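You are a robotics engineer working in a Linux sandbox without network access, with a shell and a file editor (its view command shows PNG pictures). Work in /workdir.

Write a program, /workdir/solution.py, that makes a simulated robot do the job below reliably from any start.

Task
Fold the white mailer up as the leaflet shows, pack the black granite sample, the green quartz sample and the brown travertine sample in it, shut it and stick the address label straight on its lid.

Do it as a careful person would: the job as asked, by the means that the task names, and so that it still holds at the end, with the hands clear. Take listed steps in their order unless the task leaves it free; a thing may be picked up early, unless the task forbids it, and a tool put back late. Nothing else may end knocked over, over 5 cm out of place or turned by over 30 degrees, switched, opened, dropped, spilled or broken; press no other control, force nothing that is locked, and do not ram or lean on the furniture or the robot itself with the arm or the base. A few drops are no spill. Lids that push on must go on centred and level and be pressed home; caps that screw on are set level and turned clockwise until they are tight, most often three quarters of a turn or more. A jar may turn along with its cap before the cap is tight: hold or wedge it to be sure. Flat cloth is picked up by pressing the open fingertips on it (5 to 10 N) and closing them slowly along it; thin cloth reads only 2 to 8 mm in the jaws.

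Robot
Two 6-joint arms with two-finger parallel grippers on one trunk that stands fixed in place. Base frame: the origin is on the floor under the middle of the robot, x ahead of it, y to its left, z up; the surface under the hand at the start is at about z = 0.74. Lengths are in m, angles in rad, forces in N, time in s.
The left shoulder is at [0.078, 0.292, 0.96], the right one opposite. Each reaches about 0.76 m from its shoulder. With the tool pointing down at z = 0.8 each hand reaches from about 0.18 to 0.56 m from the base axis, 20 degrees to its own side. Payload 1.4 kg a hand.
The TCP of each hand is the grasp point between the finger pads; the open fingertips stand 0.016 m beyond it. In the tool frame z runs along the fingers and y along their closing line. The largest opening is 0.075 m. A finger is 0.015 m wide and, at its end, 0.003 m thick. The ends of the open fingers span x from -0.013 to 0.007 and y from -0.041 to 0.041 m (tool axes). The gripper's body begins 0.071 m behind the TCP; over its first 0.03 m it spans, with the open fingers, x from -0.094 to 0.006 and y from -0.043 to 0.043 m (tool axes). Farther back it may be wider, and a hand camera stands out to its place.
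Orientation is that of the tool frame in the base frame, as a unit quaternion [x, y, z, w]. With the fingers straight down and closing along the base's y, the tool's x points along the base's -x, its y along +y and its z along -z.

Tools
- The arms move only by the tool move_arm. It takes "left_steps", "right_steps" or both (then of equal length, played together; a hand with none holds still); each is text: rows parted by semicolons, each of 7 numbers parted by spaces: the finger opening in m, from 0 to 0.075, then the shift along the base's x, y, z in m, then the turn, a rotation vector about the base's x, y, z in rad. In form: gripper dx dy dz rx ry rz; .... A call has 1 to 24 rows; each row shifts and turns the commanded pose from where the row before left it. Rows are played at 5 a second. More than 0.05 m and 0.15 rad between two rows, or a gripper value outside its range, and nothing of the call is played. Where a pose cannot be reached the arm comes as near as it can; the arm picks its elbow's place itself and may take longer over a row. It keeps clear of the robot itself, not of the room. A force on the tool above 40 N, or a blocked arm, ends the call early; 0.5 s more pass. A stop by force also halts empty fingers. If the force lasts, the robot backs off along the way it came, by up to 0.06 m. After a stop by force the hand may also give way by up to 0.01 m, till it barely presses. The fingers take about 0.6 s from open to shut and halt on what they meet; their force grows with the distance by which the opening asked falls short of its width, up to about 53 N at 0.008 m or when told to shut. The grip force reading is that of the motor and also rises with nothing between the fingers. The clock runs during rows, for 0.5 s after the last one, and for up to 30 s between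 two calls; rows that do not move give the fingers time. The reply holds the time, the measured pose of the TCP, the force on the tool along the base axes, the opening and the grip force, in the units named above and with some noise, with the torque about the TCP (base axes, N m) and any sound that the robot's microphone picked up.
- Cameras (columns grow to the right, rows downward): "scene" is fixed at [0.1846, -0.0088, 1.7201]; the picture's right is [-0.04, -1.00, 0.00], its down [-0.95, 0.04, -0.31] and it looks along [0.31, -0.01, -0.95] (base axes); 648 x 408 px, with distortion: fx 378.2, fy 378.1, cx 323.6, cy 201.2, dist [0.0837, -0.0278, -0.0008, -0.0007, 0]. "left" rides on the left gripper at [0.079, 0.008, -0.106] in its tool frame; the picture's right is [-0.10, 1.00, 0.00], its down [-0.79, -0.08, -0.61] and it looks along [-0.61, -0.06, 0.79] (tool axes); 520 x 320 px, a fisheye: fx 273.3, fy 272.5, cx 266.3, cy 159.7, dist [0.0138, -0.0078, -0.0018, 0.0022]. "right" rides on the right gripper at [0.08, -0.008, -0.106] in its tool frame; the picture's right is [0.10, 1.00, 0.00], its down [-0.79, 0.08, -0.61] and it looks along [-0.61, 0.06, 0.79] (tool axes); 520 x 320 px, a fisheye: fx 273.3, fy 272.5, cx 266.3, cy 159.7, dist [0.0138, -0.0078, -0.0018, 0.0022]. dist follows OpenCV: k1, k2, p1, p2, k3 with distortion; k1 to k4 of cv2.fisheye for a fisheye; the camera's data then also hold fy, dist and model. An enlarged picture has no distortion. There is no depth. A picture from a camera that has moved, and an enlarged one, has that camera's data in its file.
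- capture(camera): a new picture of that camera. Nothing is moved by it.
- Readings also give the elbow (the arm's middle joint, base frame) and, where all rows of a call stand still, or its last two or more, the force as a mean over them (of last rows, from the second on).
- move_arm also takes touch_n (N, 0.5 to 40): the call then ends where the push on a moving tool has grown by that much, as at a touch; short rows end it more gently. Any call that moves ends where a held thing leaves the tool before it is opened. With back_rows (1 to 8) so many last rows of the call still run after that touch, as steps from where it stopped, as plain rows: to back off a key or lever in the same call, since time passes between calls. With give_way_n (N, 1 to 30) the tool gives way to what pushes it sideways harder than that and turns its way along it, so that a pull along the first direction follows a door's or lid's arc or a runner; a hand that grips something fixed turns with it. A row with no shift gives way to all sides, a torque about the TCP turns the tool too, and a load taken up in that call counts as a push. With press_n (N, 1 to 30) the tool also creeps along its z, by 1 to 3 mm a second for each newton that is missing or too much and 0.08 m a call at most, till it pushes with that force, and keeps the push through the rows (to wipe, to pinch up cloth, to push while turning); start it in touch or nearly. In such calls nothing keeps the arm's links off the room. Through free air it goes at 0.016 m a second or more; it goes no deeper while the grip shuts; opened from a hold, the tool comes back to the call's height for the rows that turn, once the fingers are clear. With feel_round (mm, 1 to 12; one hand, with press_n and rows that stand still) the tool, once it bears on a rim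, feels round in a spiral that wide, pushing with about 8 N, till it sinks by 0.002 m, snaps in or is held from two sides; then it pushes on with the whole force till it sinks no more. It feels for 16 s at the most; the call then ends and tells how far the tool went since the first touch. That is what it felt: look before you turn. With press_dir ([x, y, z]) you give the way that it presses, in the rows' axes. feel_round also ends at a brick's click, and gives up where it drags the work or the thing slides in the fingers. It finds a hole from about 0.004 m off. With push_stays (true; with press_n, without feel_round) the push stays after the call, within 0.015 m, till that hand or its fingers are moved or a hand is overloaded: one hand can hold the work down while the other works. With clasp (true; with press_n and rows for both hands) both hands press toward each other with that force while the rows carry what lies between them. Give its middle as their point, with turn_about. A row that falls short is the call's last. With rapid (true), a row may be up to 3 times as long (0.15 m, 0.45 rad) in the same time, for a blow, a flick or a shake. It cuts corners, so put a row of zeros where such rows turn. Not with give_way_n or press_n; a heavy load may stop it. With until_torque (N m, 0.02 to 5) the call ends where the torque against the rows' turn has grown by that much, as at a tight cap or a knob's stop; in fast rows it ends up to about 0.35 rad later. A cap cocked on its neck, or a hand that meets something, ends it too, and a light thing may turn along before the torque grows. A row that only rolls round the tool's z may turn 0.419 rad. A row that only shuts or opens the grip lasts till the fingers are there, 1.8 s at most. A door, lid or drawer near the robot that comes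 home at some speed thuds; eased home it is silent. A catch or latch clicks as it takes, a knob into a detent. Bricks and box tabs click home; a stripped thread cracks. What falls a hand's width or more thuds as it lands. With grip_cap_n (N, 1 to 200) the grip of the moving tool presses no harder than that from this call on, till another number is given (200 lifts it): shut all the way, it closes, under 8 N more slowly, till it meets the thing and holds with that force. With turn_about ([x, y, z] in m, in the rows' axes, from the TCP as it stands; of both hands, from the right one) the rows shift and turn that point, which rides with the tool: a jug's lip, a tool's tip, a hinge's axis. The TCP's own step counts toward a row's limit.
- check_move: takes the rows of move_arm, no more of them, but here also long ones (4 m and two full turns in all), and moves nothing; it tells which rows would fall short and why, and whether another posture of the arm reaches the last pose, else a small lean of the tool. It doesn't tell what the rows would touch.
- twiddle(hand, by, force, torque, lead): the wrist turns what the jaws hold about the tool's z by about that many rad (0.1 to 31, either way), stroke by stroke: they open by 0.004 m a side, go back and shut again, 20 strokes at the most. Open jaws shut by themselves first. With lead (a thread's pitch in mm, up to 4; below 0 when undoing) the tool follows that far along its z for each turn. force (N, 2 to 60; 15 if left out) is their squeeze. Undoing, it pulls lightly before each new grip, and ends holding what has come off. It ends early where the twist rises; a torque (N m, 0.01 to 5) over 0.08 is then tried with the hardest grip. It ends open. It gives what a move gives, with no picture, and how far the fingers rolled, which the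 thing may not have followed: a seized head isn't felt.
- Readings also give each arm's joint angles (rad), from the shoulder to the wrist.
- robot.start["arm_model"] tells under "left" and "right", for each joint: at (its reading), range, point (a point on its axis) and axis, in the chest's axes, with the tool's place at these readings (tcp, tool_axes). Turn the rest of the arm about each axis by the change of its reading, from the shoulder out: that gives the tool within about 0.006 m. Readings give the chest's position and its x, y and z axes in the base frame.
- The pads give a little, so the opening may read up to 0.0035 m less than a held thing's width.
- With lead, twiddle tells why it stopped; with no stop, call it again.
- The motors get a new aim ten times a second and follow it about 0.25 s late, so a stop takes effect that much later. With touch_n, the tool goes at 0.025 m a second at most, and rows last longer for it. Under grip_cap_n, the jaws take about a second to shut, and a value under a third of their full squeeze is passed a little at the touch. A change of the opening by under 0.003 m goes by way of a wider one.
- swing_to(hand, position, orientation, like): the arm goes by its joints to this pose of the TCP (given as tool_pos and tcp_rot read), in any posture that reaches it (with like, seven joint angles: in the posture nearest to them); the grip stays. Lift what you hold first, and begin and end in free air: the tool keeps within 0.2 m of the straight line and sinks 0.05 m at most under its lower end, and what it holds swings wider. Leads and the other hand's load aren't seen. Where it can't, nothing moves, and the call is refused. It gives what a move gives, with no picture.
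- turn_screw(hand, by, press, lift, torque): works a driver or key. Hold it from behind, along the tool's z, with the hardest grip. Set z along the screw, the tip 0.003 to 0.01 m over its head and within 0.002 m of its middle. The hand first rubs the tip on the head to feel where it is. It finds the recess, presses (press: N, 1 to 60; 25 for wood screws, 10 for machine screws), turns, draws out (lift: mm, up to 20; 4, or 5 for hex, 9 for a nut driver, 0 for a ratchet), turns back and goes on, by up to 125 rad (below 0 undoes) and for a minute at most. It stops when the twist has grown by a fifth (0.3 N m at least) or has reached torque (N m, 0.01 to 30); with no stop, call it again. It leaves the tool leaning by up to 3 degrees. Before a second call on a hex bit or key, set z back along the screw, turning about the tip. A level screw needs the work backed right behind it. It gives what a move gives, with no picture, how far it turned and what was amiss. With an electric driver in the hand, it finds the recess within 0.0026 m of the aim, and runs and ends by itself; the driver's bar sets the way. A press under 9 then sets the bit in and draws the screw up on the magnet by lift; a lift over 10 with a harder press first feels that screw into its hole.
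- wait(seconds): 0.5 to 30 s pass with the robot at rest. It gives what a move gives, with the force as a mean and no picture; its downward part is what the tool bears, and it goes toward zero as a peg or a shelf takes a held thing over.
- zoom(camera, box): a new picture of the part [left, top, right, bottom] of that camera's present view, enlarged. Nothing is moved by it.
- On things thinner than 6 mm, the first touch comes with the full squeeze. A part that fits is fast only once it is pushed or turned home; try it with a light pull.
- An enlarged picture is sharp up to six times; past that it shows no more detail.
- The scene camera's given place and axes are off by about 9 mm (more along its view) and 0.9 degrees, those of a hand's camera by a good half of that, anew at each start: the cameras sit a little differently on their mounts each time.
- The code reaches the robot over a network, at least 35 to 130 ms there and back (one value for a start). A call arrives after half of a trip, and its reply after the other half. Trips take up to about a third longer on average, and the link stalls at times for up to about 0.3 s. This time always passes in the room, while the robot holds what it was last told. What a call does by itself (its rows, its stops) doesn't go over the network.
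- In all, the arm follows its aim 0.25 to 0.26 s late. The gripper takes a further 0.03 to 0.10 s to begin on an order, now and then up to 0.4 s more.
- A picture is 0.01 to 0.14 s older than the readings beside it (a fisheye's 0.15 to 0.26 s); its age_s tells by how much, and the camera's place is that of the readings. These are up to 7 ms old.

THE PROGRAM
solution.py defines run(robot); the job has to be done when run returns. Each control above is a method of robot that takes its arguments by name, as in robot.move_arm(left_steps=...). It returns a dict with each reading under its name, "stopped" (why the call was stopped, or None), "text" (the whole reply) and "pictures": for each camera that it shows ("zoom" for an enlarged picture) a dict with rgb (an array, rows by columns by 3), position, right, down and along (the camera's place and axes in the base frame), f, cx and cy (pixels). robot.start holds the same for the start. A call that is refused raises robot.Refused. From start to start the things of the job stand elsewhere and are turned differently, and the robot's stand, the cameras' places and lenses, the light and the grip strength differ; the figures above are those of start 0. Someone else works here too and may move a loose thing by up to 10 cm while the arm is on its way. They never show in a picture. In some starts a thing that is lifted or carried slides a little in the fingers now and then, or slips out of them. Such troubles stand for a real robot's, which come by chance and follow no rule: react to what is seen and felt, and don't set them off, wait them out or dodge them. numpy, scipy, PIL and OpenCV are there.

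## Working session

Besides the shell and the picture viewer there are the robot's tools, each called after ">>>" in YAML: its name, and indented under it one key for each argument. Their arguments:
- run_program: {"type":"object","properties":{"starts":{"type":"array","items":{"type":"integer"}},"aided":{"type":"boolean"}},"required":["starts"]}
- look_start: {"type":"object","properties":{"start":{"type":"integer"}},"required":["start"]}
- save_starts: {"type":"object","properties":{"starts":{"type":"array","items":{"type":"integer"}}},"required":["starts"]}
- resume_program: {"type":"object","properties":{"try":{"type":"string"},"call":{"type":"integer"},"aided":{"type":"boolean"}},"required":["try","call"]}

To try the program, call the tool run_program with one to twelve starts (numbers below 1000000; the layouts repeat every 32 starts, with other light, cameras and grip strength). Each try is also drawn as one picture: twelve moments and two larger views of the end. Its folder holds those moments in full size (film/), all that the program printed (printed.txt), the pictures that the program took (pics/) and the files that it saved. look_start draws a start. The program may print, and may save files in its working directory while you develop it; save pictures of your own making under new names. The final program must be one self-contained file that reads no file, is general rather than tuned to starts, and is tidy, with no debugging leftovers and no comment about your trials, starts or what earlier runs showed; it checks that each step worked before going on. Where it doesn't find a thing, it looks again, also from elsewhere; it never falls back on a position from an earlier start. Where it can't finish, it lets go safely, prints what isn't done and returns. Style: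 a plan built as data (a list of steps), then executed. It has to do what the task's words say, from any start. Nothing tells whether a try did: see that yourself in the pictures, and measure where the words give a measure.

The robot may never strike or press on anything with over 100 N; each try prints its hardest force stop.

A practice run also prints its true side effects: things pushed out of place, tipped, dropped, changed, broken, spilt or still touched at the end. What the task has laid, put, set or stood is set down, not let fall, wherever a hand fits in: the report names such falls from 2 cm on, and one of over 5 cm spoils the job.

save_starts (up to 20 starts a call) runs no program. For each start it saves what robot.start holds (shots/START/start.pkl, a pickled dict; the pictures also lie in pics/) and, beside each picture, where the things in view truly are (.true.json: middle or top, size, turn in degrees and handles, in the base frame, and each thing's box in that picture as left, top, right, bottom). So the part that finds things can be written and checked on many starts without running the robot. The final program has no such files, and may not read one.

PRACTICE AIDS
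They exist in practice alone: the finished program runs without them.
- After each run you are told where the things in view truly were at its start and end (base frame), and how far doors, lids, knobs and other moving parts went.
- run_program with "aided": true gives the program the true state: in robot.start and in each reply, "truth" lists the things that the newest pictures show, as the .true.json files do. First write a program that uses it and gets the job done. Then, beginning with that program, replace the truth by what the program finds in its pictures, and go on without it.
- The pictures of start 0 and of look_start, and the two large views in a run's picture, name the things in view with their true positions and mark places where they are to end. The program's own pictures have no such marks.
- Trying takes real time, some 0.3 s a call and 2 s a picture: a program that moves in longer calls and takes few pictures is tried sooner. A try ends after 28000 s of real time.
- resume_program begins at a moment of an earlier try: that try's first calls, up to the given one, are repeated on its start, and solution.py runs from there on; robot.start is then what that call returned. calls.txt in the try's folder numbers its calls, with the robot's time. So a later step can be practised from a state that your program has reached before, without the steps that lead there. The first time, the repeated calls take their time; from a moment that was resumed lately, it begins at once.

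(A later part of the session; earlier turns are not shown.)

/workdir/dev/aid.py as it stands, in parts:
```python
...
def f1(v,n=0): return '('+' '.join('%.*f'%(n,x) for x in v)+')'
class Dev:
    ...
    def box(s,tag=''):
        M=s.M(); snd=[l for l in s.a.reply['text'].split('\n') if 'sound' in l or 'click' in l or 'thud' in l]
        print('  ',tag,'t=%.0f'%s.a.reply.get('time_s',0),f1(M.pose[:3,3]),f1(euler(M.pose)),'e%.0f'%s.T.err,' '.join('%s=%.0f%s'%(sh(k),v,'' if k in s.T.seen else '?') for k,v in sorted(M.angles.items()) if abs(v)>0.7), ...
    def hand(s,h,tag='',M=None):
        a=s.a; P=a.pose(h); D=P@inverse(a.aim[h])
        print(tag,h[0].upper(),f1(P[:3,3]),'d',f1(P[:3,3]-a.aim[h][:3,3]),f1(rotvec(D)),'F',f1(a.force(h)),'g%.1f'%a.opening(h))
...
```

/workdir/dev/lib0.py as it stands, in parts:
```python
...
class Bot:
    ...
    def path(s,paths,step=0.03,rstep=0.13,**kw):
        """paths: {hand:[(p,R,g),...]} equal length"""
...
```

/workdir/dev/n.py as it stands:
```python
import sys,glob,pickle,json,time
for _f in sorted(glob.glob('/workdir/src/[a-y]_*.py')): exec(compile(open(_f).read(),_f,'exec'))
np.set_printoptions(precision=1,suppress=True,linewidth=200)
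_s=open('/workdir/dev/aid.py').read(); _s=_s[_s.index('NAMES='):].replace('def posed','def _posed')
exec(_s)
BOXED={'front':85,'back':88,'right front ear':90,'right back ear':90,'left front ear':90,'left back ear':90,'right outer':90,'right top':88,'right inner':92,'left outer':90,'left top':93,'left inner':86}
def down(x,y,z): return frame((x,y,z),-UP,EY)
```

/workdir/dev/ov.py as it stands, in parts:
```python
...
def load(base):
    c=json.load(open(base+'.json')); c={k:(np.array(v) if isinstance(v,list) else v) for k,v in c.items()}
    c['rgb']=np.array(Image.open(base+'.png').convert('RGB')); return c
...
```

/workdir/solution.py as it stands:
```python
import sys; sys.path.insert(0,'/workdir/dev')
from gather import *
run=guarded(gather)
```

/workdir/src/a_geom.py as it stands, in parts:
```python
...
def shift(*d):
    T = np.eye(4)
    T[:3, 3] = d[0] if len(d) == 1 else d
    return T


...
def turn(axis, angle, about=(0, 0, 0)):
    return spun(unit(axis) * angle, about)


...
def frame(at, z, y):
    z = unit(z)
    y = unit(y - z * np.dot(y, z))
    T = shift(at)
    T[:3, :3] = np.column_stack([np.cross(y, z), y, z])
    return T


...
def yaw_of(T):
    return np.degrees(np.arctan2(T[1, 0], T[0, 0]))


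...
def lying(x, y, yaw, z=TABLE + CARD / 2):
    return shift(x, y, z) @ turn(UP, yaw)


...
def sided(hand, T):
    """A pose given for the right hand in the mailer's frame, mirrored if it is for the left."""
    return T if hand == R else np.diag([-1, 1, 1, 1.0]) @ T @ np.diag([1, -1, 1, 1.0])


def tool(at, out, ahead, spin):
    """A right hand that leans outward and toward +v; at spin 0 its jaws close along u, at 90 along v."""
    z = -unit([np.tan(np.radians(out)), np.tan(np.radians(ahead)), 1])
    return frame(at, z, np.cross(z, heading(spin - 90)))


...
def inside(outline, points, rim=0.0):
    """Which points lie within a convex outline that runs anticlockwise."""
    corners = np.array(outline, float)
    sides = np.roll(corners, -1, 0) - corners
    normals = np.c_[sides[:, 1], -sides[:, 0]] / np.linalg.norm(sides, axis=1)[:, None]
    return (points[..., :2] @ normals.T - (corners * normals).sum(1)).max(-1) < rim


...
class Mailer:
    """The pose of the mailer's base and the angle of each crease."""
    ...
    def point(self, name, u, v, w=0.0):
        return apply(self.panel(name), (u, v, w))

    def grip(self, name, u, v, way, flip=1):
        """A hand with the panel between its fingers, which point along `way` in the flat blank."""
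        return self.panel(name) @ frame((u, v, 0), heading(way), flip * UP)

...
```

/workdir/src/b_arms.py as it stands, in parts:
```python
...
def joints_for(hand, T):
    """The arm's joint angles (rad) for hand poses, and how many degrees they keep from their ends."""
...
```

```bash
cd /workdir && for r in 052 053 057 061; do echo "## $r"; cat runs/${r}_start12/solution.py | grep -v import; done; grep -E "t=" runs/052_start12/log.txt | sed 's/ e[01] / /' | cut -c1-150;  grep -E "t=|landed|seat" runs/057_start12/log.txt | sed 's/ e[01] / /; s/ R[A-Z]*=-\?[0-9]*?\?//g' | cut -c1-150; grep -E "t=" runs/058_start12/log.txt | sed 's/ e[01] / /; s/ R[A-Z]*=-\?[0-9]*?\?//g'| cut -c1-150; grep "P0" -A2 runs/027_start12/log.txt | cut -c1-200
```

```text
## 052
@guarded
def run(D):
    a=D.a; D.T.M=Mailer(posed(388,-60,741.5,-88),{'front':73,'back':65,'right front ear':76,'right back ear':78,'left front ear':73,'left back ear':73,'right outer':45}); a.gap[L]=0; a.gap[R]=0; monitor(D)
    a.go(L,shift(0,0,60)@a.aim[L]); a.swing({L:down(330,200,930)}); a.go(R,shift(0,0,130)@a.aim[R]); a.swing({R:down(330,-250,950)}); D.skip={L:('left back ear','left front ear'),R:('right back ear',)}; brace(D,L,73); D.r.capture(camera='scene'); backup(D,R,65); shut(D,L); D.r.capture(camera='scene'); D.r.capture(camera='left')
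    a.jaws(R,25); a.go(R,a.aim[R]@shift(0,0,-25),shift(0,0,80)@a.aim[R]@shift(0,0,-40)); D.box('R off'); a.go(R,shift(0,-120,0)@a.aim[R]); D.r.capture(camera='scene')
    D.skip[R]=('right inner','right top','right outer'); off=loose(D,R); seat(D,R,off)
## 053
@guarded
def run(D):
    a=D.a; D.T.M=Mailer(posed(403,-63,741.5,-90),{'front':90,'back':89,'right front ear':90,'right back ear':90,'left front ear':90,'left back ear':90,'right outer':90,'right top':86,'right inner':80}); a.gap[L]=0; a.gap[R]=7
    h=R
    for i in range(3):
        a.go(h,*[a.aim[h]]*4,gap=0,grip_cap_n=200); D.box('sq'); D.hand(h); print(a.reply['right_gripper_force'],[l for l in a.reply['text'].split('\n') if not l.startswith(('left','right','chest'))])
    D.r.capture(camera=h)
    a.jaws(h,30); D.box('open'); a.go(h,shift(0,0,100)@a.aim[h]); D.box('done'); D.r.capture(camera=h)
## 057
@guarded
def run(D):
    a=D.a; D.T.M=M=Mailer(posed(403,-64,741.5,-90),{'front':90,'back':89,'right front ear':90,'right back ear':90,'left front ear':90,'left back ear':90,'right outer':90,'right top':88,'right inner':92}); a.gap[L]=0; a.gap[R]=11; monitor(D)
    D.skip={L:('left back ear','left front ear'),R:('right inner','right top','right outer')}
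    a.jaws(R,0); a.press(R,22); a.jaws(L,36); a.go(L,a.aim[L]@shift(0,0,-30),shift(0,0,80)@a.aim[L]@shift(0,0,-40)); D.box('L off'); a.go(L,shift(0,100,0)@a.aim[L]); D.hand(R)
    saloon(D,L); D.hand(R)
    D.skip[L]=('left inner','left top','left outer','left back ear','left front ear'); raise_side(D,L,90); D.r.capture(camera='scene'); D.hand(R)
    off=loose(D,L); seat(D,L,off); D.r.capture(camera='scene'); D.hand(R)
## 061
@guarded
def run(D):
    a=D.a; D.T.M=M=Mailer(posed(415,-64,741.5,-93),{'front':85,'back':88,'right front ear':90,'right back ear':90,'left front ear':90,'left back ear':90,'right outer':90,'right top':88,'right inner':92,'left outer':90,'left top':93,'left inner':86}); a.gap[L]=30; a.gap[R]=30; monitor(D)
    D.T.things.update({n:{'centre':c,'yaw':y} for n,c,y in zip(STONES,([.343,.238,.748],[.49,.26,.748],[.6,.201,.748]),(100,-29,55))})
    for k in range(3): stone(D,k)
    D.r.capture(camera='scene'); D.skip={h:(h+' wing',) for h in SIDE}
    wings(D); D.r.capture(camera='scene')
   around t=304 (389 -60 742) (-88 0 0) back=65 front=73 LBE=73 LFE=73 LW=-1 lid=-1 RBE=78? RFE=76? RI=1 RO=45? RT=1?
   landed t=306 (389 -60 742) (-88 0 0) back=65 front=76 LBE=73 LFE=73 LW=-1 lid=-1 RBE=78? RFE=76? RI=1 RO=45? RT=1?
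   drag 83 t=307 (389 -60 742) (-88 0 0) back=65 front=91 LBE=73 LFE=80 LW=-1 lid=-1 RBE=78? RFE=76? RI=1 RO=45? RT=1?
   drag 88 t=308 (390 -62 742) (-89 0 0) back=64 front=93 LBE=73 LFE=80 LW=-1 lid=-1 RBE=78? RFE=76? RI=1 RO=45? RT=1?
   drag 93 t=309 (392 -63 742) (-89 0 0) back=64 front=93 LBE=73 LFE=80 LW=-1 lid=-1 RBE=78? RFE=76? RI=1 RO=45? RT=1?
   pressing t=312 (393 -63 742) (-89 0 0) back=64 front=93 LBE=73 LFE=80 LW=-1 lid=-1 RBE=78? RFE=76? RI=1 RO=45? RT=1?
   gripped ear t=318 (393 -67 742) (-91 0 0) back=63 front=93? LBE=73 LFE=78 LW=-1? lid=-1? RBE=90 RFE=88 RI=1? RO=45 RT=1
   th 77 t=320 (393 -67 742) (-91 0 0) back=74 front=93? LBE=73 LFE=78 LW=-1? lid=-1? RBE=90 RFE=88 RI=1? RO=45 RT=1
   th 85 t=322 (394 -67 742) (-91 0 0) back=82 front=93? LBE=73 LFE=78 LW=-1? lid=-1? RBE=90 RFE=88 RI=1? RO=45 RT=1
   th 92 t=324 (394 -67 742) (-91 0 0) back=88 front=93? LBE=73 LFE=78 LW=-1? lid=-1? RBE=90 RFE=88 RI=1? RO=45 RT=1
   th 97 t=324 (394 -67 742) (-91 0 0) back=89 front=93? LBE=73 LFE=78 LW=-1? lid=-1? RBE=90 RFE=88 RI=1? RO=45 RT=1
   shut t=326 (398 -66 742) (-92 0 0) back=89 front=93? LBE=91 LFE=92 LW=-1? lid=-1? RBE=88 RFE=85 RI=1? RO=44 RT=1
   braced t=328 (398 -66 742) (-92 0 0) back=89 front=93? LBE=91 LFE=92 LW=-1? lid=-1? RBE=88 RFE=85 RI=1? RO=44 RT=1
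   R off t=331 (400 -65 742) (-91 0 0) back=89 front=90 LBE=90 LFE=91 LO=1 LW=-1 lid=-1? RBE=85? RFE=85? RI=1 RO=44? RT=1
   outside t=338 (401 -65 742) (-91 0 0) back=89 front=90 LBE=90 LFE=91 LO=1 LW=-1 lid=-1? RBE=85? RFE=85? RI=1 RO=44? RT=1
   (125, 122, 25) t=340 (401 -65 742) (-91 0 0) back=89 front=90 LBE=90 LFE=91 LO=1 LW=-1 lid=-1? RBE=85? RFE=85? RI=2 RO=44? RT=2
   (88, 132, 20) t=341 (401 -65 742) (-91 0 0) back=89 front=90 LBE=90 LFE=91 LO=1 LW=-1? lid=-1? RBE=85? RFE=85? RI=2 RO=85 RT=2
   (55, 125, 20) t=343 (401 -64 742) (-90 0 0) back=89 front=90? LBE=90 LFE=91 LO=1 LW=-1? lid=-1? RBE=85? RFE=90 RI=13 RO=90 RT=16
   (33, 106, 20) t=344 (402 -64 742) (-90 0 0) back=89? front=90? LBE=90 LFE=91 LO=1 LW=-1? lid=-1? RBE=90 RFE=90 RI=14 RO=90 RT=47
   (22, 80, 20) t=345 (402 -64 742) (-90 0 0) back=89? front=90 LBE=90 LFE=91 LO=1 LW=-1? lid=-1? RBE=90 RFE=90 RI=11 RO=90 RT=78
   th 200 t=347 (402 -64 742) (-90 0 0) back=89? front=90 LBE=90 LFE=91 LO=1 LW=-1? lid=-1? RBE=90 RFE=90 RI=11 RO=90 RT=99
   th 220 t=348 (402 -64 742) (-90 0 0) back=89? front=90 LBE=90 LFE=90 LO=1 LW=-1? lid=-1? RBE=90 RFE=90 RI=28 RO=90 RT=99
   th 235 t=349 (402 -64 742) (-90 0 0) back=89? front=90 LBE=90 LFE=90 LO=1 LW=-1? lid=-1? RBE=90 RFE=90 RI=46 RO=90 RT=99
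   th 248 t=350 (402 -64 742) (-90 0 0) back=89? front=90 LBE=90 LFE=90 LO=1 LW=-1? lid=-1? RBE=90 RFE=90 RI=58 RO=90 RT=99
   th 254 t=352 (402 -64 742) (-90 0 0) back=89? front=90 LBE=90 LFE=90 LO=1 LW=-1? lid=-1? RBE=90 RFE=90 RI=64 RO=90 RT=98
   g 16 t=353 (402 -64 742) (-90 0 0) back=89? front=90 LBE=90 LFE=89 LO=1 LW=-1? lid=-1? RBE=89 RFE=89 RI=78 RO=89 RT=88
   g 12 t=354 (403 -64 742) (-90 0 0) back=89? front=90 LBE=90 LFE=89 LO=1 LW=-1? lid=-1? RBE=89 RFE=89 RI=79 RO=89 RT=88
   g 10 t=355 (403 -63 742) (-90 0 0) back=89? front=90 LBE=90 LFE=89 LO=1 LW=-1? lid=-1? RBE=89 RFE=89 RI=80 RO=89 RT=87
   g 7 t=357 (403 -63 742) (-90 0 0) back=89? front=90 LBE=90 LFE=89 LO=1 LW=-1? lid=-1? RBE=89 RFE=89 RI=80 RO=89 RT=86
   L off t=378 (405 -65 742) (-91 0 0) back=89 front=88 LBE=74 LFE=67 LW=-1 lid=-1
   at ears t=385 (407 -66 744) (-92 0 1) back=89 front=88 LBE=74 LFE=67 LW=-1 lid=-1?
   saloon (70, 90, 105) t=387 (407 -66 744) (-92 0 2) back=89 front=88 LBE=91 LFE=91 LW=-1 lid=-1?
   saloon (120, 135) t=389 (408 -66 745) (-92 0 2) back=89 front=88 LBE=117 LFE=133 LW=-1 lid=-1?
   saloon (150,) t=390 (408 -66 744) (-92 1 2) back=89 front=87 LBE=138 LFE=153 LW=-1 lid=-1?
   saloon (160,) t=391 (408 -66 744) (-92 1 2) back=89 front=86 LBE=149 LFE=162 LW=-1 lid=-1?
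   ears rest t=402 (409 -66 745) (-92 1 2) back=89 front=85 LBE=88 LFE=96 LW=-1 lid=-1?
   lift t=413 (410 -66 746) (-92 1 2) back=89 front=85 LBE=88 LFE=96 LI=4 LO=2 LT=5 LW=-1? lid=-1?
   walk t=421 (413 -67 746) (-94 1 2) back=89 front=85 LBE=88 LFE=96 LI=5 LO=9 LT=5 LW=-1? lid=-1?
   phi 30 t=422 (411 -66 746) (-93 1 2) back=89 front=85 LBE=88 LFE=96? LI=8 LO=21 LT=9 LW=-1 lid=-1?
   phi 45 t=423 (411 -66 746) (-93 1 2) back=89 front=85 LBE=88 LFE=96 LI=7 LO=34 LT=8 LW=-1 lid=-1?
   phi 60 t=424 (411 -66 746) (-93 1 2) back=89 front=85 LBE=88 LFE=96 LI=6 LO=49 LT=7 LW=-1 lid=-1?
   phi 75 t=426 (411 -66 746) (-93 1 2) back=89 front=85 LBE=88 LFE=96 LI=5 LO=65 LT=6 LW=-1 lid=-1?
   phi 90 t=427 (412 -66 746) (-93 1 2) back=89 front=85 LBE=88? LFE=96 LI=5 LO=81 LT=6 LW=-1 lid=-1
   raised t=436 (412 -66 746) (-92 1 2) back=89 front=85 LBE=88? LFE=96? LI=1 LO=43 LT=1 LW=-1 lid=-1
   outside t=440 (412 -65 746) (-92 1 2) back=89 front=85 LBE=88? LFE=96? LO=34 LW=-1? lid=-1
   (125, 122, 25) t=442 (412 -65 746) (-92 1 2) back=89 front=85 LBE=88? LFE=96? LO=40 LW=-1 lid=-1?
   (88, 132, 20) t=444 (413 -65 746) (-93 1 2) back=89 front=85 LBE=88? LFE=96 LI=1 LO=53 LT=1 LW=-1 lid=-1?
   (55, 125, 20) t=445 (412 -65 746) (-92 1 3) back=89? front=85 LBE=88 LFE=96 LI=2 LO=63 LT=2 LW=-1 lid=-1?
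   (33, 106, 20) t=446 (413 -65 745) (-93 1 2) back=89? front=85 LBE=88 LFE=96 LI=1 LO=70 LT=2 LW=-1 lid=-1?
   (22, 80, 20) t=447 (413 -66 742) (-93 0 0) back=89? front=85 LBE=88 LFE=96 LI=9 LO=44 LT=32 LW=-1 lid=-1?
   th 200 t=449 (413 -66 742) (-93 0 0) back=89? front=85 LBE=88 LFE=96 LI=6 LO=36 LT=50 LW=-1 lid=-1?
   th 220 t=450 (414 -67 742) (-93 0 0) back=89? front=85 LBE=85 LFE=79 LI=1 LO=34 LT=67 LW=-1 lid=-1?
   th 235 t=452 (414 -67 742) (-93 0 0) back=89? front=84 LBE=84 LFE=77 LI=-10 LO=37 LT=117 LW=-1 lid=-1?
   th 248 t=452 (414 -67 742) (-93 0 0) back=89? front=84 LBE=84 LFE=77 LI=-14 LO=37 LT=120 LW=-1 lid=-1?
   th 254 t=453 (414 -67 742) (-93 0 0) back=89? front=84 LBE=84 LFE=77 LI=-14 LO=36 LT=121 LW=-1 lid=-1?
      ! seat:6 L body -5 LI
      ! seat:6 L body -6 LI
   squeezed t=456 (414 -68 742) (-93 0 0) back=89? front=83 LBE=84 LFE=75 LI=-46 LO=36 LT=147 LW=-1 lid=-1?
      ! seat:7 L body -7 LI
   end t=457 (414 -68 742) (-94 0 0) back=89? front=83 LBE=84 LFE=75 LI=-44 LO=36 LT=145 LW=-1 lid=-1?
    off=loose(D,L); seat(D,L,off); D.r.capture(camera='scene'); D.hand(R)
  File "/workdir/dev/s055.py", line 7, in seat
   outside t=440 (412 -65 746) (-92 1 3) back=89 front=85 LBE=88? LFE=96? LI=1 LO=43 LT=1 LW=-1? lid=-1
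   (125, 122, 25) t=442 (412 -65 746) (-92 1 2) back=89 front=85 LBE=88? LFE=96? LI=3 LO=69 LT=3 LW=-1 lid=-1?
   (88, 132, 20) t=444 (412 -65 746) (-92 1 3) back=89 front=85 LBE=88? LFE=96 LI=3 LO=84 LT=4 LW=-1 lid=-1?
   (55, 125, 20) t=445 (412 -65 746) (-92 1 3) back=89? front=85 LBE=90 LFE=96 LI=13 LO=90 LT=17 LW=-1 lid=-1?
   (33, 106, 20) t=446 (412 -65 746) (-92 1 3) back=89? front=85 LBE=90 LFE=96 LI=14 LO=90 LT=50 LW=-1 lid=-1?
   (22, 80, 20) t=447 (413 -65 746) (-93 1 2) back=89? front=85 LBE=90 LFE=96 LI=11 LO=90 LT=82 lid=-1?
   th 200 t=449 (413 -65 746) (-93 1 2) back=89? front=85 LBE=90 LFE=96 LI=15 LO=90 LT=95 lid=-1?
   th 220 t=450 (413 -65 746) (-92 1 2) back=89 front=85 LBE=89 LFE=91 LI=32 LO=89 LT=96 lid=-1?
   th 235 t=451 (413 -65 746) (-92 1 2) back=89 front=85 LBE=89 LFE=90 LI=47 LO=89 LT=96 lid=-1?
   th 248 t=452 (413 -65 746) (-92 1 2) back=89 front=85 LBE=89 LFE=90 LI=60 LO=89 LT=96 lid=-1?
   th 254 t=454 (413 -65 746) (-92 1 2) back=89 front=85 LBE=89 LFE=90 LI=68 LO=89 LT=96 lid=-1?
   squeezed t=456 (414 -65 746) (-93 2 2) back=88 front=85 LBE=90 LFE=90 LI=107 LO=90 LT=73 lid=-1?
   guide t=458 (414 -64 746) (-93 2 2) back=88 front=85 LBE=90 LFE=90 LI=99 LO=90 LT=80 lid=-1? heard: click, click
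   touch t=459 (414 -64 746) (-93 2 2) back=88 front=85 LBE=90 LFE=90 LI=99 LO=90 LT=81 lid=-1?
   pressed t=462 (415 -65 742) (-93 0 0) back=88 front=85 LBE=90 LFE=90 LI=88 LO=90 LT=92 lid=-1?
   free t=469 (415 -64 742) (-93 0 0) back=88? flap=1 front=85 LBE=90? LFE=90 LI=86? LO=90 LT=93 LW=-1 lid=-1
   P0 t=41 (414 1 938) (-39 -18 41) e1 LI=-10 LO=-5 LT=-10 RI=2? RO=1 RT=1
{'front': 0, 'left outer': np.float64(-3.5687249844170847), 'left top': np.float64(-6.736125946938191), 'left inner': np.float64(-7.024057813382566)}
err of R grip (1 33 2)
```

```bash
cd /workdir && cat > src/e_ways.py <<'E'


# ---------------------------------------------------------------- the hands' ways
# Each is given for the right hand on a mailer at the origin; `placed` carries it over to either hand.

FLAT = Mailer(np.eye(4))
CHAIN = ("outer", "top", "inner")
CHAIN_END = 237.3
SCOOP_GAP = 60


def facing(box, hand):
    """The mailer at the origin, mirrored for the left hand, so that the hand's own side is the right one."""
    def other_side(name):
        first = name.split()[0]
        return name.replace(first, OTHER[first]) if hand == L and first in SIDE else name

    return Mailer(np.eye(4), {other_side(name): angle for name, angle in box.angles.items()})


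def placed(box, hand, poses):
    return box.pose @ sided(hand, np.array(poses))


def sliding(x, keys, rows):
    """The row for x, between rows that hold at the keys."""
    return [np.interp(x, keys, column) for column in zip(*rows)]


def scoop(inward, height, lean=12, skew=-4, swing=10, corner=-6):
    """The outer finger at the end of the flat side chain: it drags the edge up, then wriggles under it."""
    return (shift(CHAIN_END - inward, 0, height - CARD / 2) @ turn(EY, lean) @ turn(UP, swing) @ turn(EX, skew)
            @ frame((0, 0, 0), -UP, -EX) @ shift(-corner, SCOOP_GAP / 2, 0))


SCOOP_UP = [scoop(20, -1), scoop(23, 30)]
SCOOP_UNDER = [scoop(23, 30, 12, 30, 10), scoop(23, 30, 12, 30, -10), scoop(23, 30, 25, 0, -10, 6), scoop(23, 29, 45, 0, 0, 6)]
SCOOP_GRIP = [scoop(25, 26, 64, 0, 0, 6), scoop(45, 18, 64, 0, 0, 6)]


def chain_grip(bend=1.0):
    return FLAT.bent({"right outer": 8 * bend, "right top": 9 * bend, "right inner": 9 * bend}).grip("right inner", 194, 0, 180, 1)


def chain_push(angle):
    """The outer finger behind the side chain as it stands at an angle."""
    lean, = sliding(angle, (30, 60, 102), [(50,), (40,), (10,)])
    at = (86 + 118 * np.cos(np.radians(angle)), 0, 118 * np.sin(np.radians(angle)))
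    return tool(at, lean, -min(25, angle / 3), 0) @ shift(0, SCOOP_GAP / 2, 0)


EAR_LEANS = {"front": ((32, -12, -60), (25, 0, -60), (22, 18, -60)), "back": ((45, 0, -20), (38, -12, -40), (30, -25, -60))}


def ear_push(box, end, angle, behind=5):
    """A fingertip low on the back of an ear, whose wall gives a little while the ear is pushed."""
    ear, wall = "right %s ear" % end, box.angles[end]
    given = min(wall + 12, max(wall, 93))
    bent = box.bent({ear: angle, end: np.interp(angle, (0, 20, 60, 100), (wall, given, given, wall))})
    low, high = (bent.point(ear, 120, v if end == "back" else -v, -behind) for v in (57, 100))
    return tool(low + (high - low) * max((14 - low[2]) / (high[2] - low[2]), 0.2), *sliding(angle, (0, 75, 150), EAR_LEANS[end]))


def brace(wall, u=83, rise=0):
    """The jaws round both ears of a side, with the palm's edge on the front one."""
    at = FLAT.bent({"front": wall, "right front ear": 90}).point("right front ear", 92, -125.5)
    return tool((u, at[1], at[2] + rise), 0, -45, 0) @ shift(-6, 0, 84)


def ear_grip(wall, ear=94):
    at = FLAT.bent({"back": wall, "right back ear": ear}).point("right back ear", 106, 101)
    return tool(at, 0, max(-50, -50 + (92 - wall) * 0.9), 0)


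def ears_spread(angle):
    """The fingers pushing both ears in like swinging doors, and their gap."""
    sine, cosine = np.sin(np.radians(angle - 90)), np.cos(np.radians(angle - 90))
    return tool((80 - 40 * sine + 7 * cosine, 0, 42), 42, -10, 90), np.clip(2 * (54 - 40 * cosine - 6 * sine), 28, WIDE)


def roll(u, height, lean, gap=WIDE):
    """The inner finger on the side chain, which it lays over the ears and curls down inside."""
    return tool((u, -5, height), lean, -25, 0) @ shift(0, -gap / 2, 0)


ROLL_OVER = [roll(200, 85, 30), roll(125, 122, 25), roll(88, 132, 20), roll(55, 125, 20), roll(33, 106, 20), roll(22, 80, 20)]
CURL_GAPS = (75, 58, 44, 32, 24)
ROLL_DOWN = [roll(78 + 57 * np.cos(np.radians(angle)), 79 + 57 * np.sin(np.radians(angle)), lean, gap)
             for angle, lean, gap in zip((200, 220, 235, 248, 254), (12, 5, 0, 0, 0), CURL_GAPS)]
SIDE_SQUEEZE, SIDE_SEAT = tool((80, -5, 25), 0, -25, 0), tool((80, 6, 25), 0, -32, 0)


def stone_grip(height):
    return tool((0, -3, height), 0, -30, 0)


def flap_grip(box, angle):
    return box.bent({"lid": 0, "flap": angle}).grip("flap", 42, 268, 215, 1)


def wing_grip(box, wing, lid, slant):
    return box.bent({"right wing": wing, "lid": lid}).grip("right wing", 116.3, 204.5, 180 + slant, 1)


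def lid_push(box, lid, behind=6):
    at = box.bent({"lid": lid}).point("lid", 0, np.interp(lid, (40, 62), (214.5, 202.5)), -behind)
    return tool(at, 45, -12, 0)


def flap_push(box, lid, flap, along, tilt):
    """The fingers' flank on the flap's end, `along` from their tips; below zero, the tips that far up the flap."""
    at = box.bent({"lid": lid, "flap": flap}).point("flap", 2, 301 + min(along, 0), -2)
    slope = np.radians(45 + tilt)
    return tool(at - max(along, 0) * np.array([0, np.cos(slope), np.sin(slope)]), 10, -tilt, 0) @ shift(6, 0, 0)


FLAP_FOLD = ((38, 50, 22, 5), (38, 66, 20, 5), (38, 80, 15, 5), (38, 95, 8, 12), (39, 107, 0, 23), (40, 118, -5, 36))
SHOEHORN = tool((2, -37, 91), 14, -50, 0) @ shift(6, 0, 0)
E
cat > dev/map.py <<'E'
import sys; sys.path.insert(0,'/workdir/dev')
from n import *
W=FLAT.bent({'front':75,'back':62}); B=FLAT.bent(BOXED)
MOT={'scoop':[scoop(-14,60)]+SCOOP_UP+SCOOP_UNDER,'sgrip':SCOOP_GRIP+[chain_grip()],'raise':[chain_push(x) for x in (30,60,90)],
'earF':[ear_push(W,'front',x) for x in (0,40,75,110,140)],'earB':[ear_push(W,'back',x) for x in (0,40,75,110,140)],
'brace':[brace(73,86,65),brace(73),brace(93)],'egrip':[shift(0,0,50)@ear_grip(60),ear_grip(60),ear_grip(80),ear_grip(97)],'saloon':[ears_spread(x)[0] for x in (50,160)],
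'roll':[ROLL_OVER[0]@shift(0,-30,0)]+ROLL_OVER+ROLL_DOWN+[SIDE_SQUEEZE,SIDE_SEAT],'stone':[stone_grip(x) for x in (5,110)],'flap':[flap_grip(B,0)@shift(0,0,-60)]+[flap_grip(B,x) for x in (0,35,66)],
'w42':[wing_grip(B,0,0,42)@shift(0,0,-65)]+[wing_grip(B,*x,42) for x in ((0,0),(45,0),(94,0),(94,40))],'w56':[wing_grip(B,0,0,56)@shift(0,0,-65)]+[wing_grip(B,*x,56) for x in ((0,0),(45,0),(94,0),(94,40))],
'lid':[lid_push(B,x) for x in (38,60,90)],'fpush':[flap_push(B,*x) for x in FLAP_FOLD]+[SHOEHORN]}
if __name__=='__main__':
    old=shift(-237.3+23,0,28.5)@turn(EY,-12)@turn(UP,-10)@turn(EX,30)@frame((0,0,0),-UP,-EX)@shift(6,-30,0)
    print(np.abs(sided(L,SCOOP_UNDER[0])-old).max(),np.abs(sided(L,chain_grip())-FLAT.bent({'left outer':8,'left top':9,'left inner':9}).grip('left inner',-194,0,0,-1)).max())
    ys=(-120,-60,0,60,120)
    print('R hand, y=',ys)
    for x in (360,400,440,480):
      for yaw in (-105,-90,-75):
        print(x,yaw,' '.join(k+':'+','.join('%d'%min(joints_for(R,placed(Mailer(lying(x,y,yaw)),R,v))[1].min(),30) for y in ys) for k,v in MOT.items() if k in sys.argv[1:]))
E
cd dev; python3 map.py scoop sgrip raise earF earB brace egrip; python3 map.py saloon roll stone flap w42 w56 lid fpush
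```

```text
0.0 1.2246467991473532e-16
R hand, y= (-120, -60, 0, 60, 120)
360 -105 scoop:10,10,14,22,30 sgrip:28,24,24,26,24 raise:30,28,26,24,27 earF:12,8,10,6,-2 earB:25,27,19,11,5 brace:18,29,30,30,30 egrip:19,30,30,30,30
360 -90 scoop:25,23,24,30,30 sgrip:7,22,24,24,25 raise:30,30,30,30,30 earF:30,26,25,26,18 earB:30,30,30,28,22 brace:16,24,30,30,30 egrip:17,26,30,30,24
360 -75 scoop:9,18,27,30,28 sgrip:-22,-7,6,20,24 raise:14,25,30,30,30 earF:30,30,30,30,25 earB:15,19,21,18,12 brace:18,25,30,30,30 egrip:20,26,30,30,17
400 -105 scoop:19,19,22,30,30 sgrip:27,24,24,27,30 raise:30,30,30,30,30 earF:20,17,19,10,2 earB:30,30,22,15,9 brace:25,30,30,30,30 egrip:26,30,30,30,17
400 -90 scoop:25,30,30,30,30 sgrip:2,18,24,24,25 raise:30,30,30,30,30 earF:30,30,30,29,22 earB:29,30,30,30,25 brace:24,30,30,30,30 egrip:26,30,30,30,11
400 -75 scoop:-1,9,18,20,14 sgrip:-32,-27,-8,7,12 raise:7,19,30,30,30 earF:27,28,28,22,8 earB:-5,0,0,-1,-6 brace:28,30,30,30,30 egrip:29,30,30,22,3
440 -105 scoop:28,28,30,30,30 sgrip:26,24,24,27,30 raise:30,30,30,30,30 earF:30,27,21,13,5 earB:30,30,24,17,12 brace:30,30,30,30,30 egrip:30,30,30,23,4
440 -90 scoop:19,30,30,30,26 sgrip:-6,11,24,24,25 raise:28,30,30,30,30 earF:30,30,30,29,16 earB:10,17,21,21,17 brace:30,30,30,30,30 egrip:30,30,30,15,-2
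440 -75 scoop:-16,-11,-1,0,-3 sgrip:-36,-26,-19,-12,-8 raise:-5,9,16,19,19 earF:18,19,13,4,-8 earB:-24,-20,-19,-21,-26 brace:30,30,30,30,30 egrip:30,30,22,6,-10
480 -105 scoop:30,30,30,30,30 sgrip:25,24,24,27,30 raise:30,30,30,30,30 earF:30,30,23,15,8 earB:30,30,26,20,14 brace:30,30,30,30,30 egrip:30,30,22,7,-9
480 -90 scoop:7,18,23,17,8 sgrip:-21,1,17,24,24 raise:23,30,30,30,24 earF:24,24,19,10,-1 earB:-8,-2,1,1,-2 brace:30,30,30,30,30 egrip:30,26,14,0,-16
480 -75 scoop:-33,-26,-21,-19,-22 sgrip:-55,-45,-38,-32,-28 raise:-18,-9,-3,0,-1 earF:3,0,-5,-14,-26 earB:-44,-40,-39,-41,-46 brace:30,30,30,30,30 egrip:25,16,5,-9,-25
0.0 1.2246467991473532e-16
R hand, y= (-120, -60, 0, 60, 120)
360 -105 saloon:22,21,24,30,30 roll:26,18,12,10,13 stone:30,30,30,30,8 flap:2,7,15,25,30 w42:2,2,2,-19,-30 w56:11,17,16,16,16 lid:30,30,30,30,30 fpush:23,30,30,30,19
360 -90 saloon:22,30,30,30,30 roll:30,30,30,30,30 stone:30,30,30,30,20 flap:1,12,17,26,30 w42:-47,-19,-1,13,10 w56:-1,10,20,23,21 lid:30,30,30,30,30 fpush:14,25,30,30,25
360 -75 saloon:3,17,30,30,30 roll:30,30,30,30,30 stone:30,30,30,30,30 flap:-22,-11,0,8,4 w42:-62,-38,-19,-5,6 w56:-7,-2,2,4,0 lid:30,30,30,30,30 fpush:11,19,30,30,27
400 -105 saloon:30,30,30,30,30 roll:30,26,20,19,22 stone:30,30,30,24,0 flap:10,14,21,30,30 w42:-11,9,4,2,2 w56:14,21,18,16,16 lid:30,30,30,30,30 fpush:28,30,30,29,10
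400 -90 saloon:23,30,30,30,30 roll:30,30,30,30,30 stone:30,30,30,30,11 flap:-3,11,23,28,23 w42:-34,-16,-2,10,16 w56:2,9,15,19,16 lid:30,30,30,30,30 fpush:20,30,30,30,15
400 -75 saloon:3,16,28,30,30 roll:30,30,30,30,30 stone:30,30,30,30,20 flap:-38,-30,-20,-10,-13 w42:-40,-29,-16,-10,-7 w56:-22,-15,-14,-13,-16 lid:30,30,30,30,23 fpush:18,25,30,29,17
440 -105 saloon:30,30,30,30,30 roll:30,30,29,28,25 stone:30,30,30,14,-9 flap:18,22,29,30,30 w42:-9,5,10,6,3 w56:15,22,21,18,10 lid:30,30,30,30,30 fpush:30,30,30,21,0
440 -90 saloon:23,30,30,30,30 roll:30,30,30,30,28 stone:30,30,30,24,1 flap:-12,3,12,11,6 w42:-23,-11,0,10,17 w56:-4,2,7,6,0 lid:30,30,30,30,28 fpush:27,30,30,24,4
440 -75 saloon:4,15,26,30,30 roll:27,30,30,30,27 stone:30,30,30,30,9 flap:-36,-28,-24,-26,-31 w42:-33,-27,-21,-21,-25 w56:-26,-22,-21,-25,-33 lid:30,30,28,19,6 fpush:26,30,29,25,5
480 -105 saloon:30,30,30,30,30 roll:30,30,30,30,12 stone:30,30,23,2,-20 flap:17,28,30,27,18 w42:-5,6,15,11,7 w56:10,17,22,19,-1 lid:30,30,30,30,30 fpush:30,30,26,8,-12
480 -90 saloon:24,30,30,30,30 roll:30,30,30,30,15 stone:30,30,30,11,-10 flap:-23,-13,-5,-6,-10 w42:-23,-17,0,1,0 w56:-19,-15,-10,-11,-17 lid:30,30,30,24,12 fpush:30,30,27,11,-8
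480 -75 saloon:4,14,24,30,21 roll:10,21,29,30,13 stone:30,30,30,19,-2 flap:-45,-43,-42,-44,-49 w42:-46,-41,-39,-40,-43 w56:-39,-37,-39,-43,-50 lid:14,14,9,1,-10 fpush:29,28,24,11,-7
```

```bash
cd /workdir/dev && cat > /tmp/v.py <<'E'
import sys; sys.path.insert(0,'/workdir/dev')
from n import *
for k in range(16):
    T={t['name']:t for t in json.load(open(f'/workdir/shots/{k}/pics/000_scene.true.json'))['things']}
    P=lambda n: lying(*(1000*np.array(T[n]['centre'][:2])),T[n]['yaw'],740)
    out=[]
    for n in STONES:
        if n not in T: out.append('?'); continue
        best={}
        for y in (0,90,180,270):
            for lean in (0,10,20,30,38,44):
                G=P(n)@turn(UP,y)@tool((0,-3,4),0,-lean,0); sp=min(joints_for(L,G)[1],joints_for(L,shift(0,0,40)@G)[1])
                if sp>best.get(y%180,(-999,))[0]+2: best[y%180]=(int(sp),lean)
        out.append('%s r%d %s %s'%(f1(P(n)[:2,3]),np.linalg.norm(P(n)[:2,3]-(60,300)),best[0],best[90]))
    print(k,f1([*P('white mailer')[:2,3],yaw_of(P('white mailer'))]),*out,sep=' | ')
E
python3 /tmp/v.py
```

```text
0 | (411 -19 -103) | (384 251) r327 (49, 0) (54, 10) | (552 275) r492 (67, 38) (47, 44) | (618 158) r575 (44, 44) (-7, 38)
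1 | (440 -80 -91) | (380 201) r334 (56, 10) (41, 0) | (598 92) r576 (-25, 0) (49, 44) | (731 86) r704 (-23, 44) (-56, 44)
2 | (311 75 -110) | (271 343) r215 (27, 0) (36, 0) | (495 332) r436 (35, 0) (63, 20) | (365 357) r310 (38, 0) (48, 0)
3 | (435 -4 -99) | (332 168) r302 (50, 0) (50, 0) | (453 278) r393 (53, 20) (61, 20) | (586 218) r532 (49, 44) (43, 44)
4 | (436 118 -158) | (342 319) r282 (50, 0) (51, 0) | (502 363) r446 (61, 20) (35, 10) | (637 343) r578 (48, 44) (-27, 0)
5 | (399 -21 -115) | (329 248) r273 (51, 0) (41, 0) | (413 254) r355 (57, 10) (35, 0) | (574 156) r533 (69, 44) (-2, 20)
6 | (320 8 -87) | (232 290) r172 (24, 0) (22, 0) | (506 253) r448 (33, 0) (62, 30) | (363 306) r303 (38, 0) (49, 0)
7 | (386 14 -75) | (289 298) r229 (36, 0) (38, 0) | (442 315) r382 (41, 0) (56, 20) | (559 231) r503 (63, 38) (43, 44)
8 | (353 -57 -74) | (306 256) r249 (44, 0) (39, 0) | (606 199) r555 (52, 44) (11, 44) | (462 224) r409 (62, 30) (60, 20)
9 | (410 33 -120) | (316 275) r257 (42, 0) (45, 0) | (370 367) r317 (50, 0) (51, 10) | (517 366) r461 (68, 30) (52, 30)
10 | (348 -2 -69) | (242 345) r187 (24, 0) (29, 0) | (370 265) r311 (49, 0) (49, 0) | (547 289) r487 (65, 38) (28, 38)
11 | (435 -12 -107) | (443 299) r383 (56, 20) (38, 0) | (372 223) r321 (52, 10) (52, 10) | (627 273) r567 (34, 44) (25, 44)
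12 | (388 -75 -77) | (343 238) r289 (50, 0) (49, 0) | (490 260) r431 (46, 20) (62, 20) | (600 201) r549 (55, 44) (13, 44)
13 | (384 168 -117) | (264 340) r207 (31, 0) (32, 0) | (357 400) r313 (50, 10) (39, 0) | (597 297) r537 (45, 44) (43, 44)
14 | (465 -46 -112) | (375 166) r342 (57, 10) (54, 10) | (505 262) r446 (61, 20) (33, 0) | (616 197) r565 (54, 44) (-18, 20)
15 | (539 -141 36) | (397 210) r348 (37, 0) (58, 10) | (499 185) r453 (49, 30) (67, 30) | (614 117) r583 (-19, 44) (44, 44)
```

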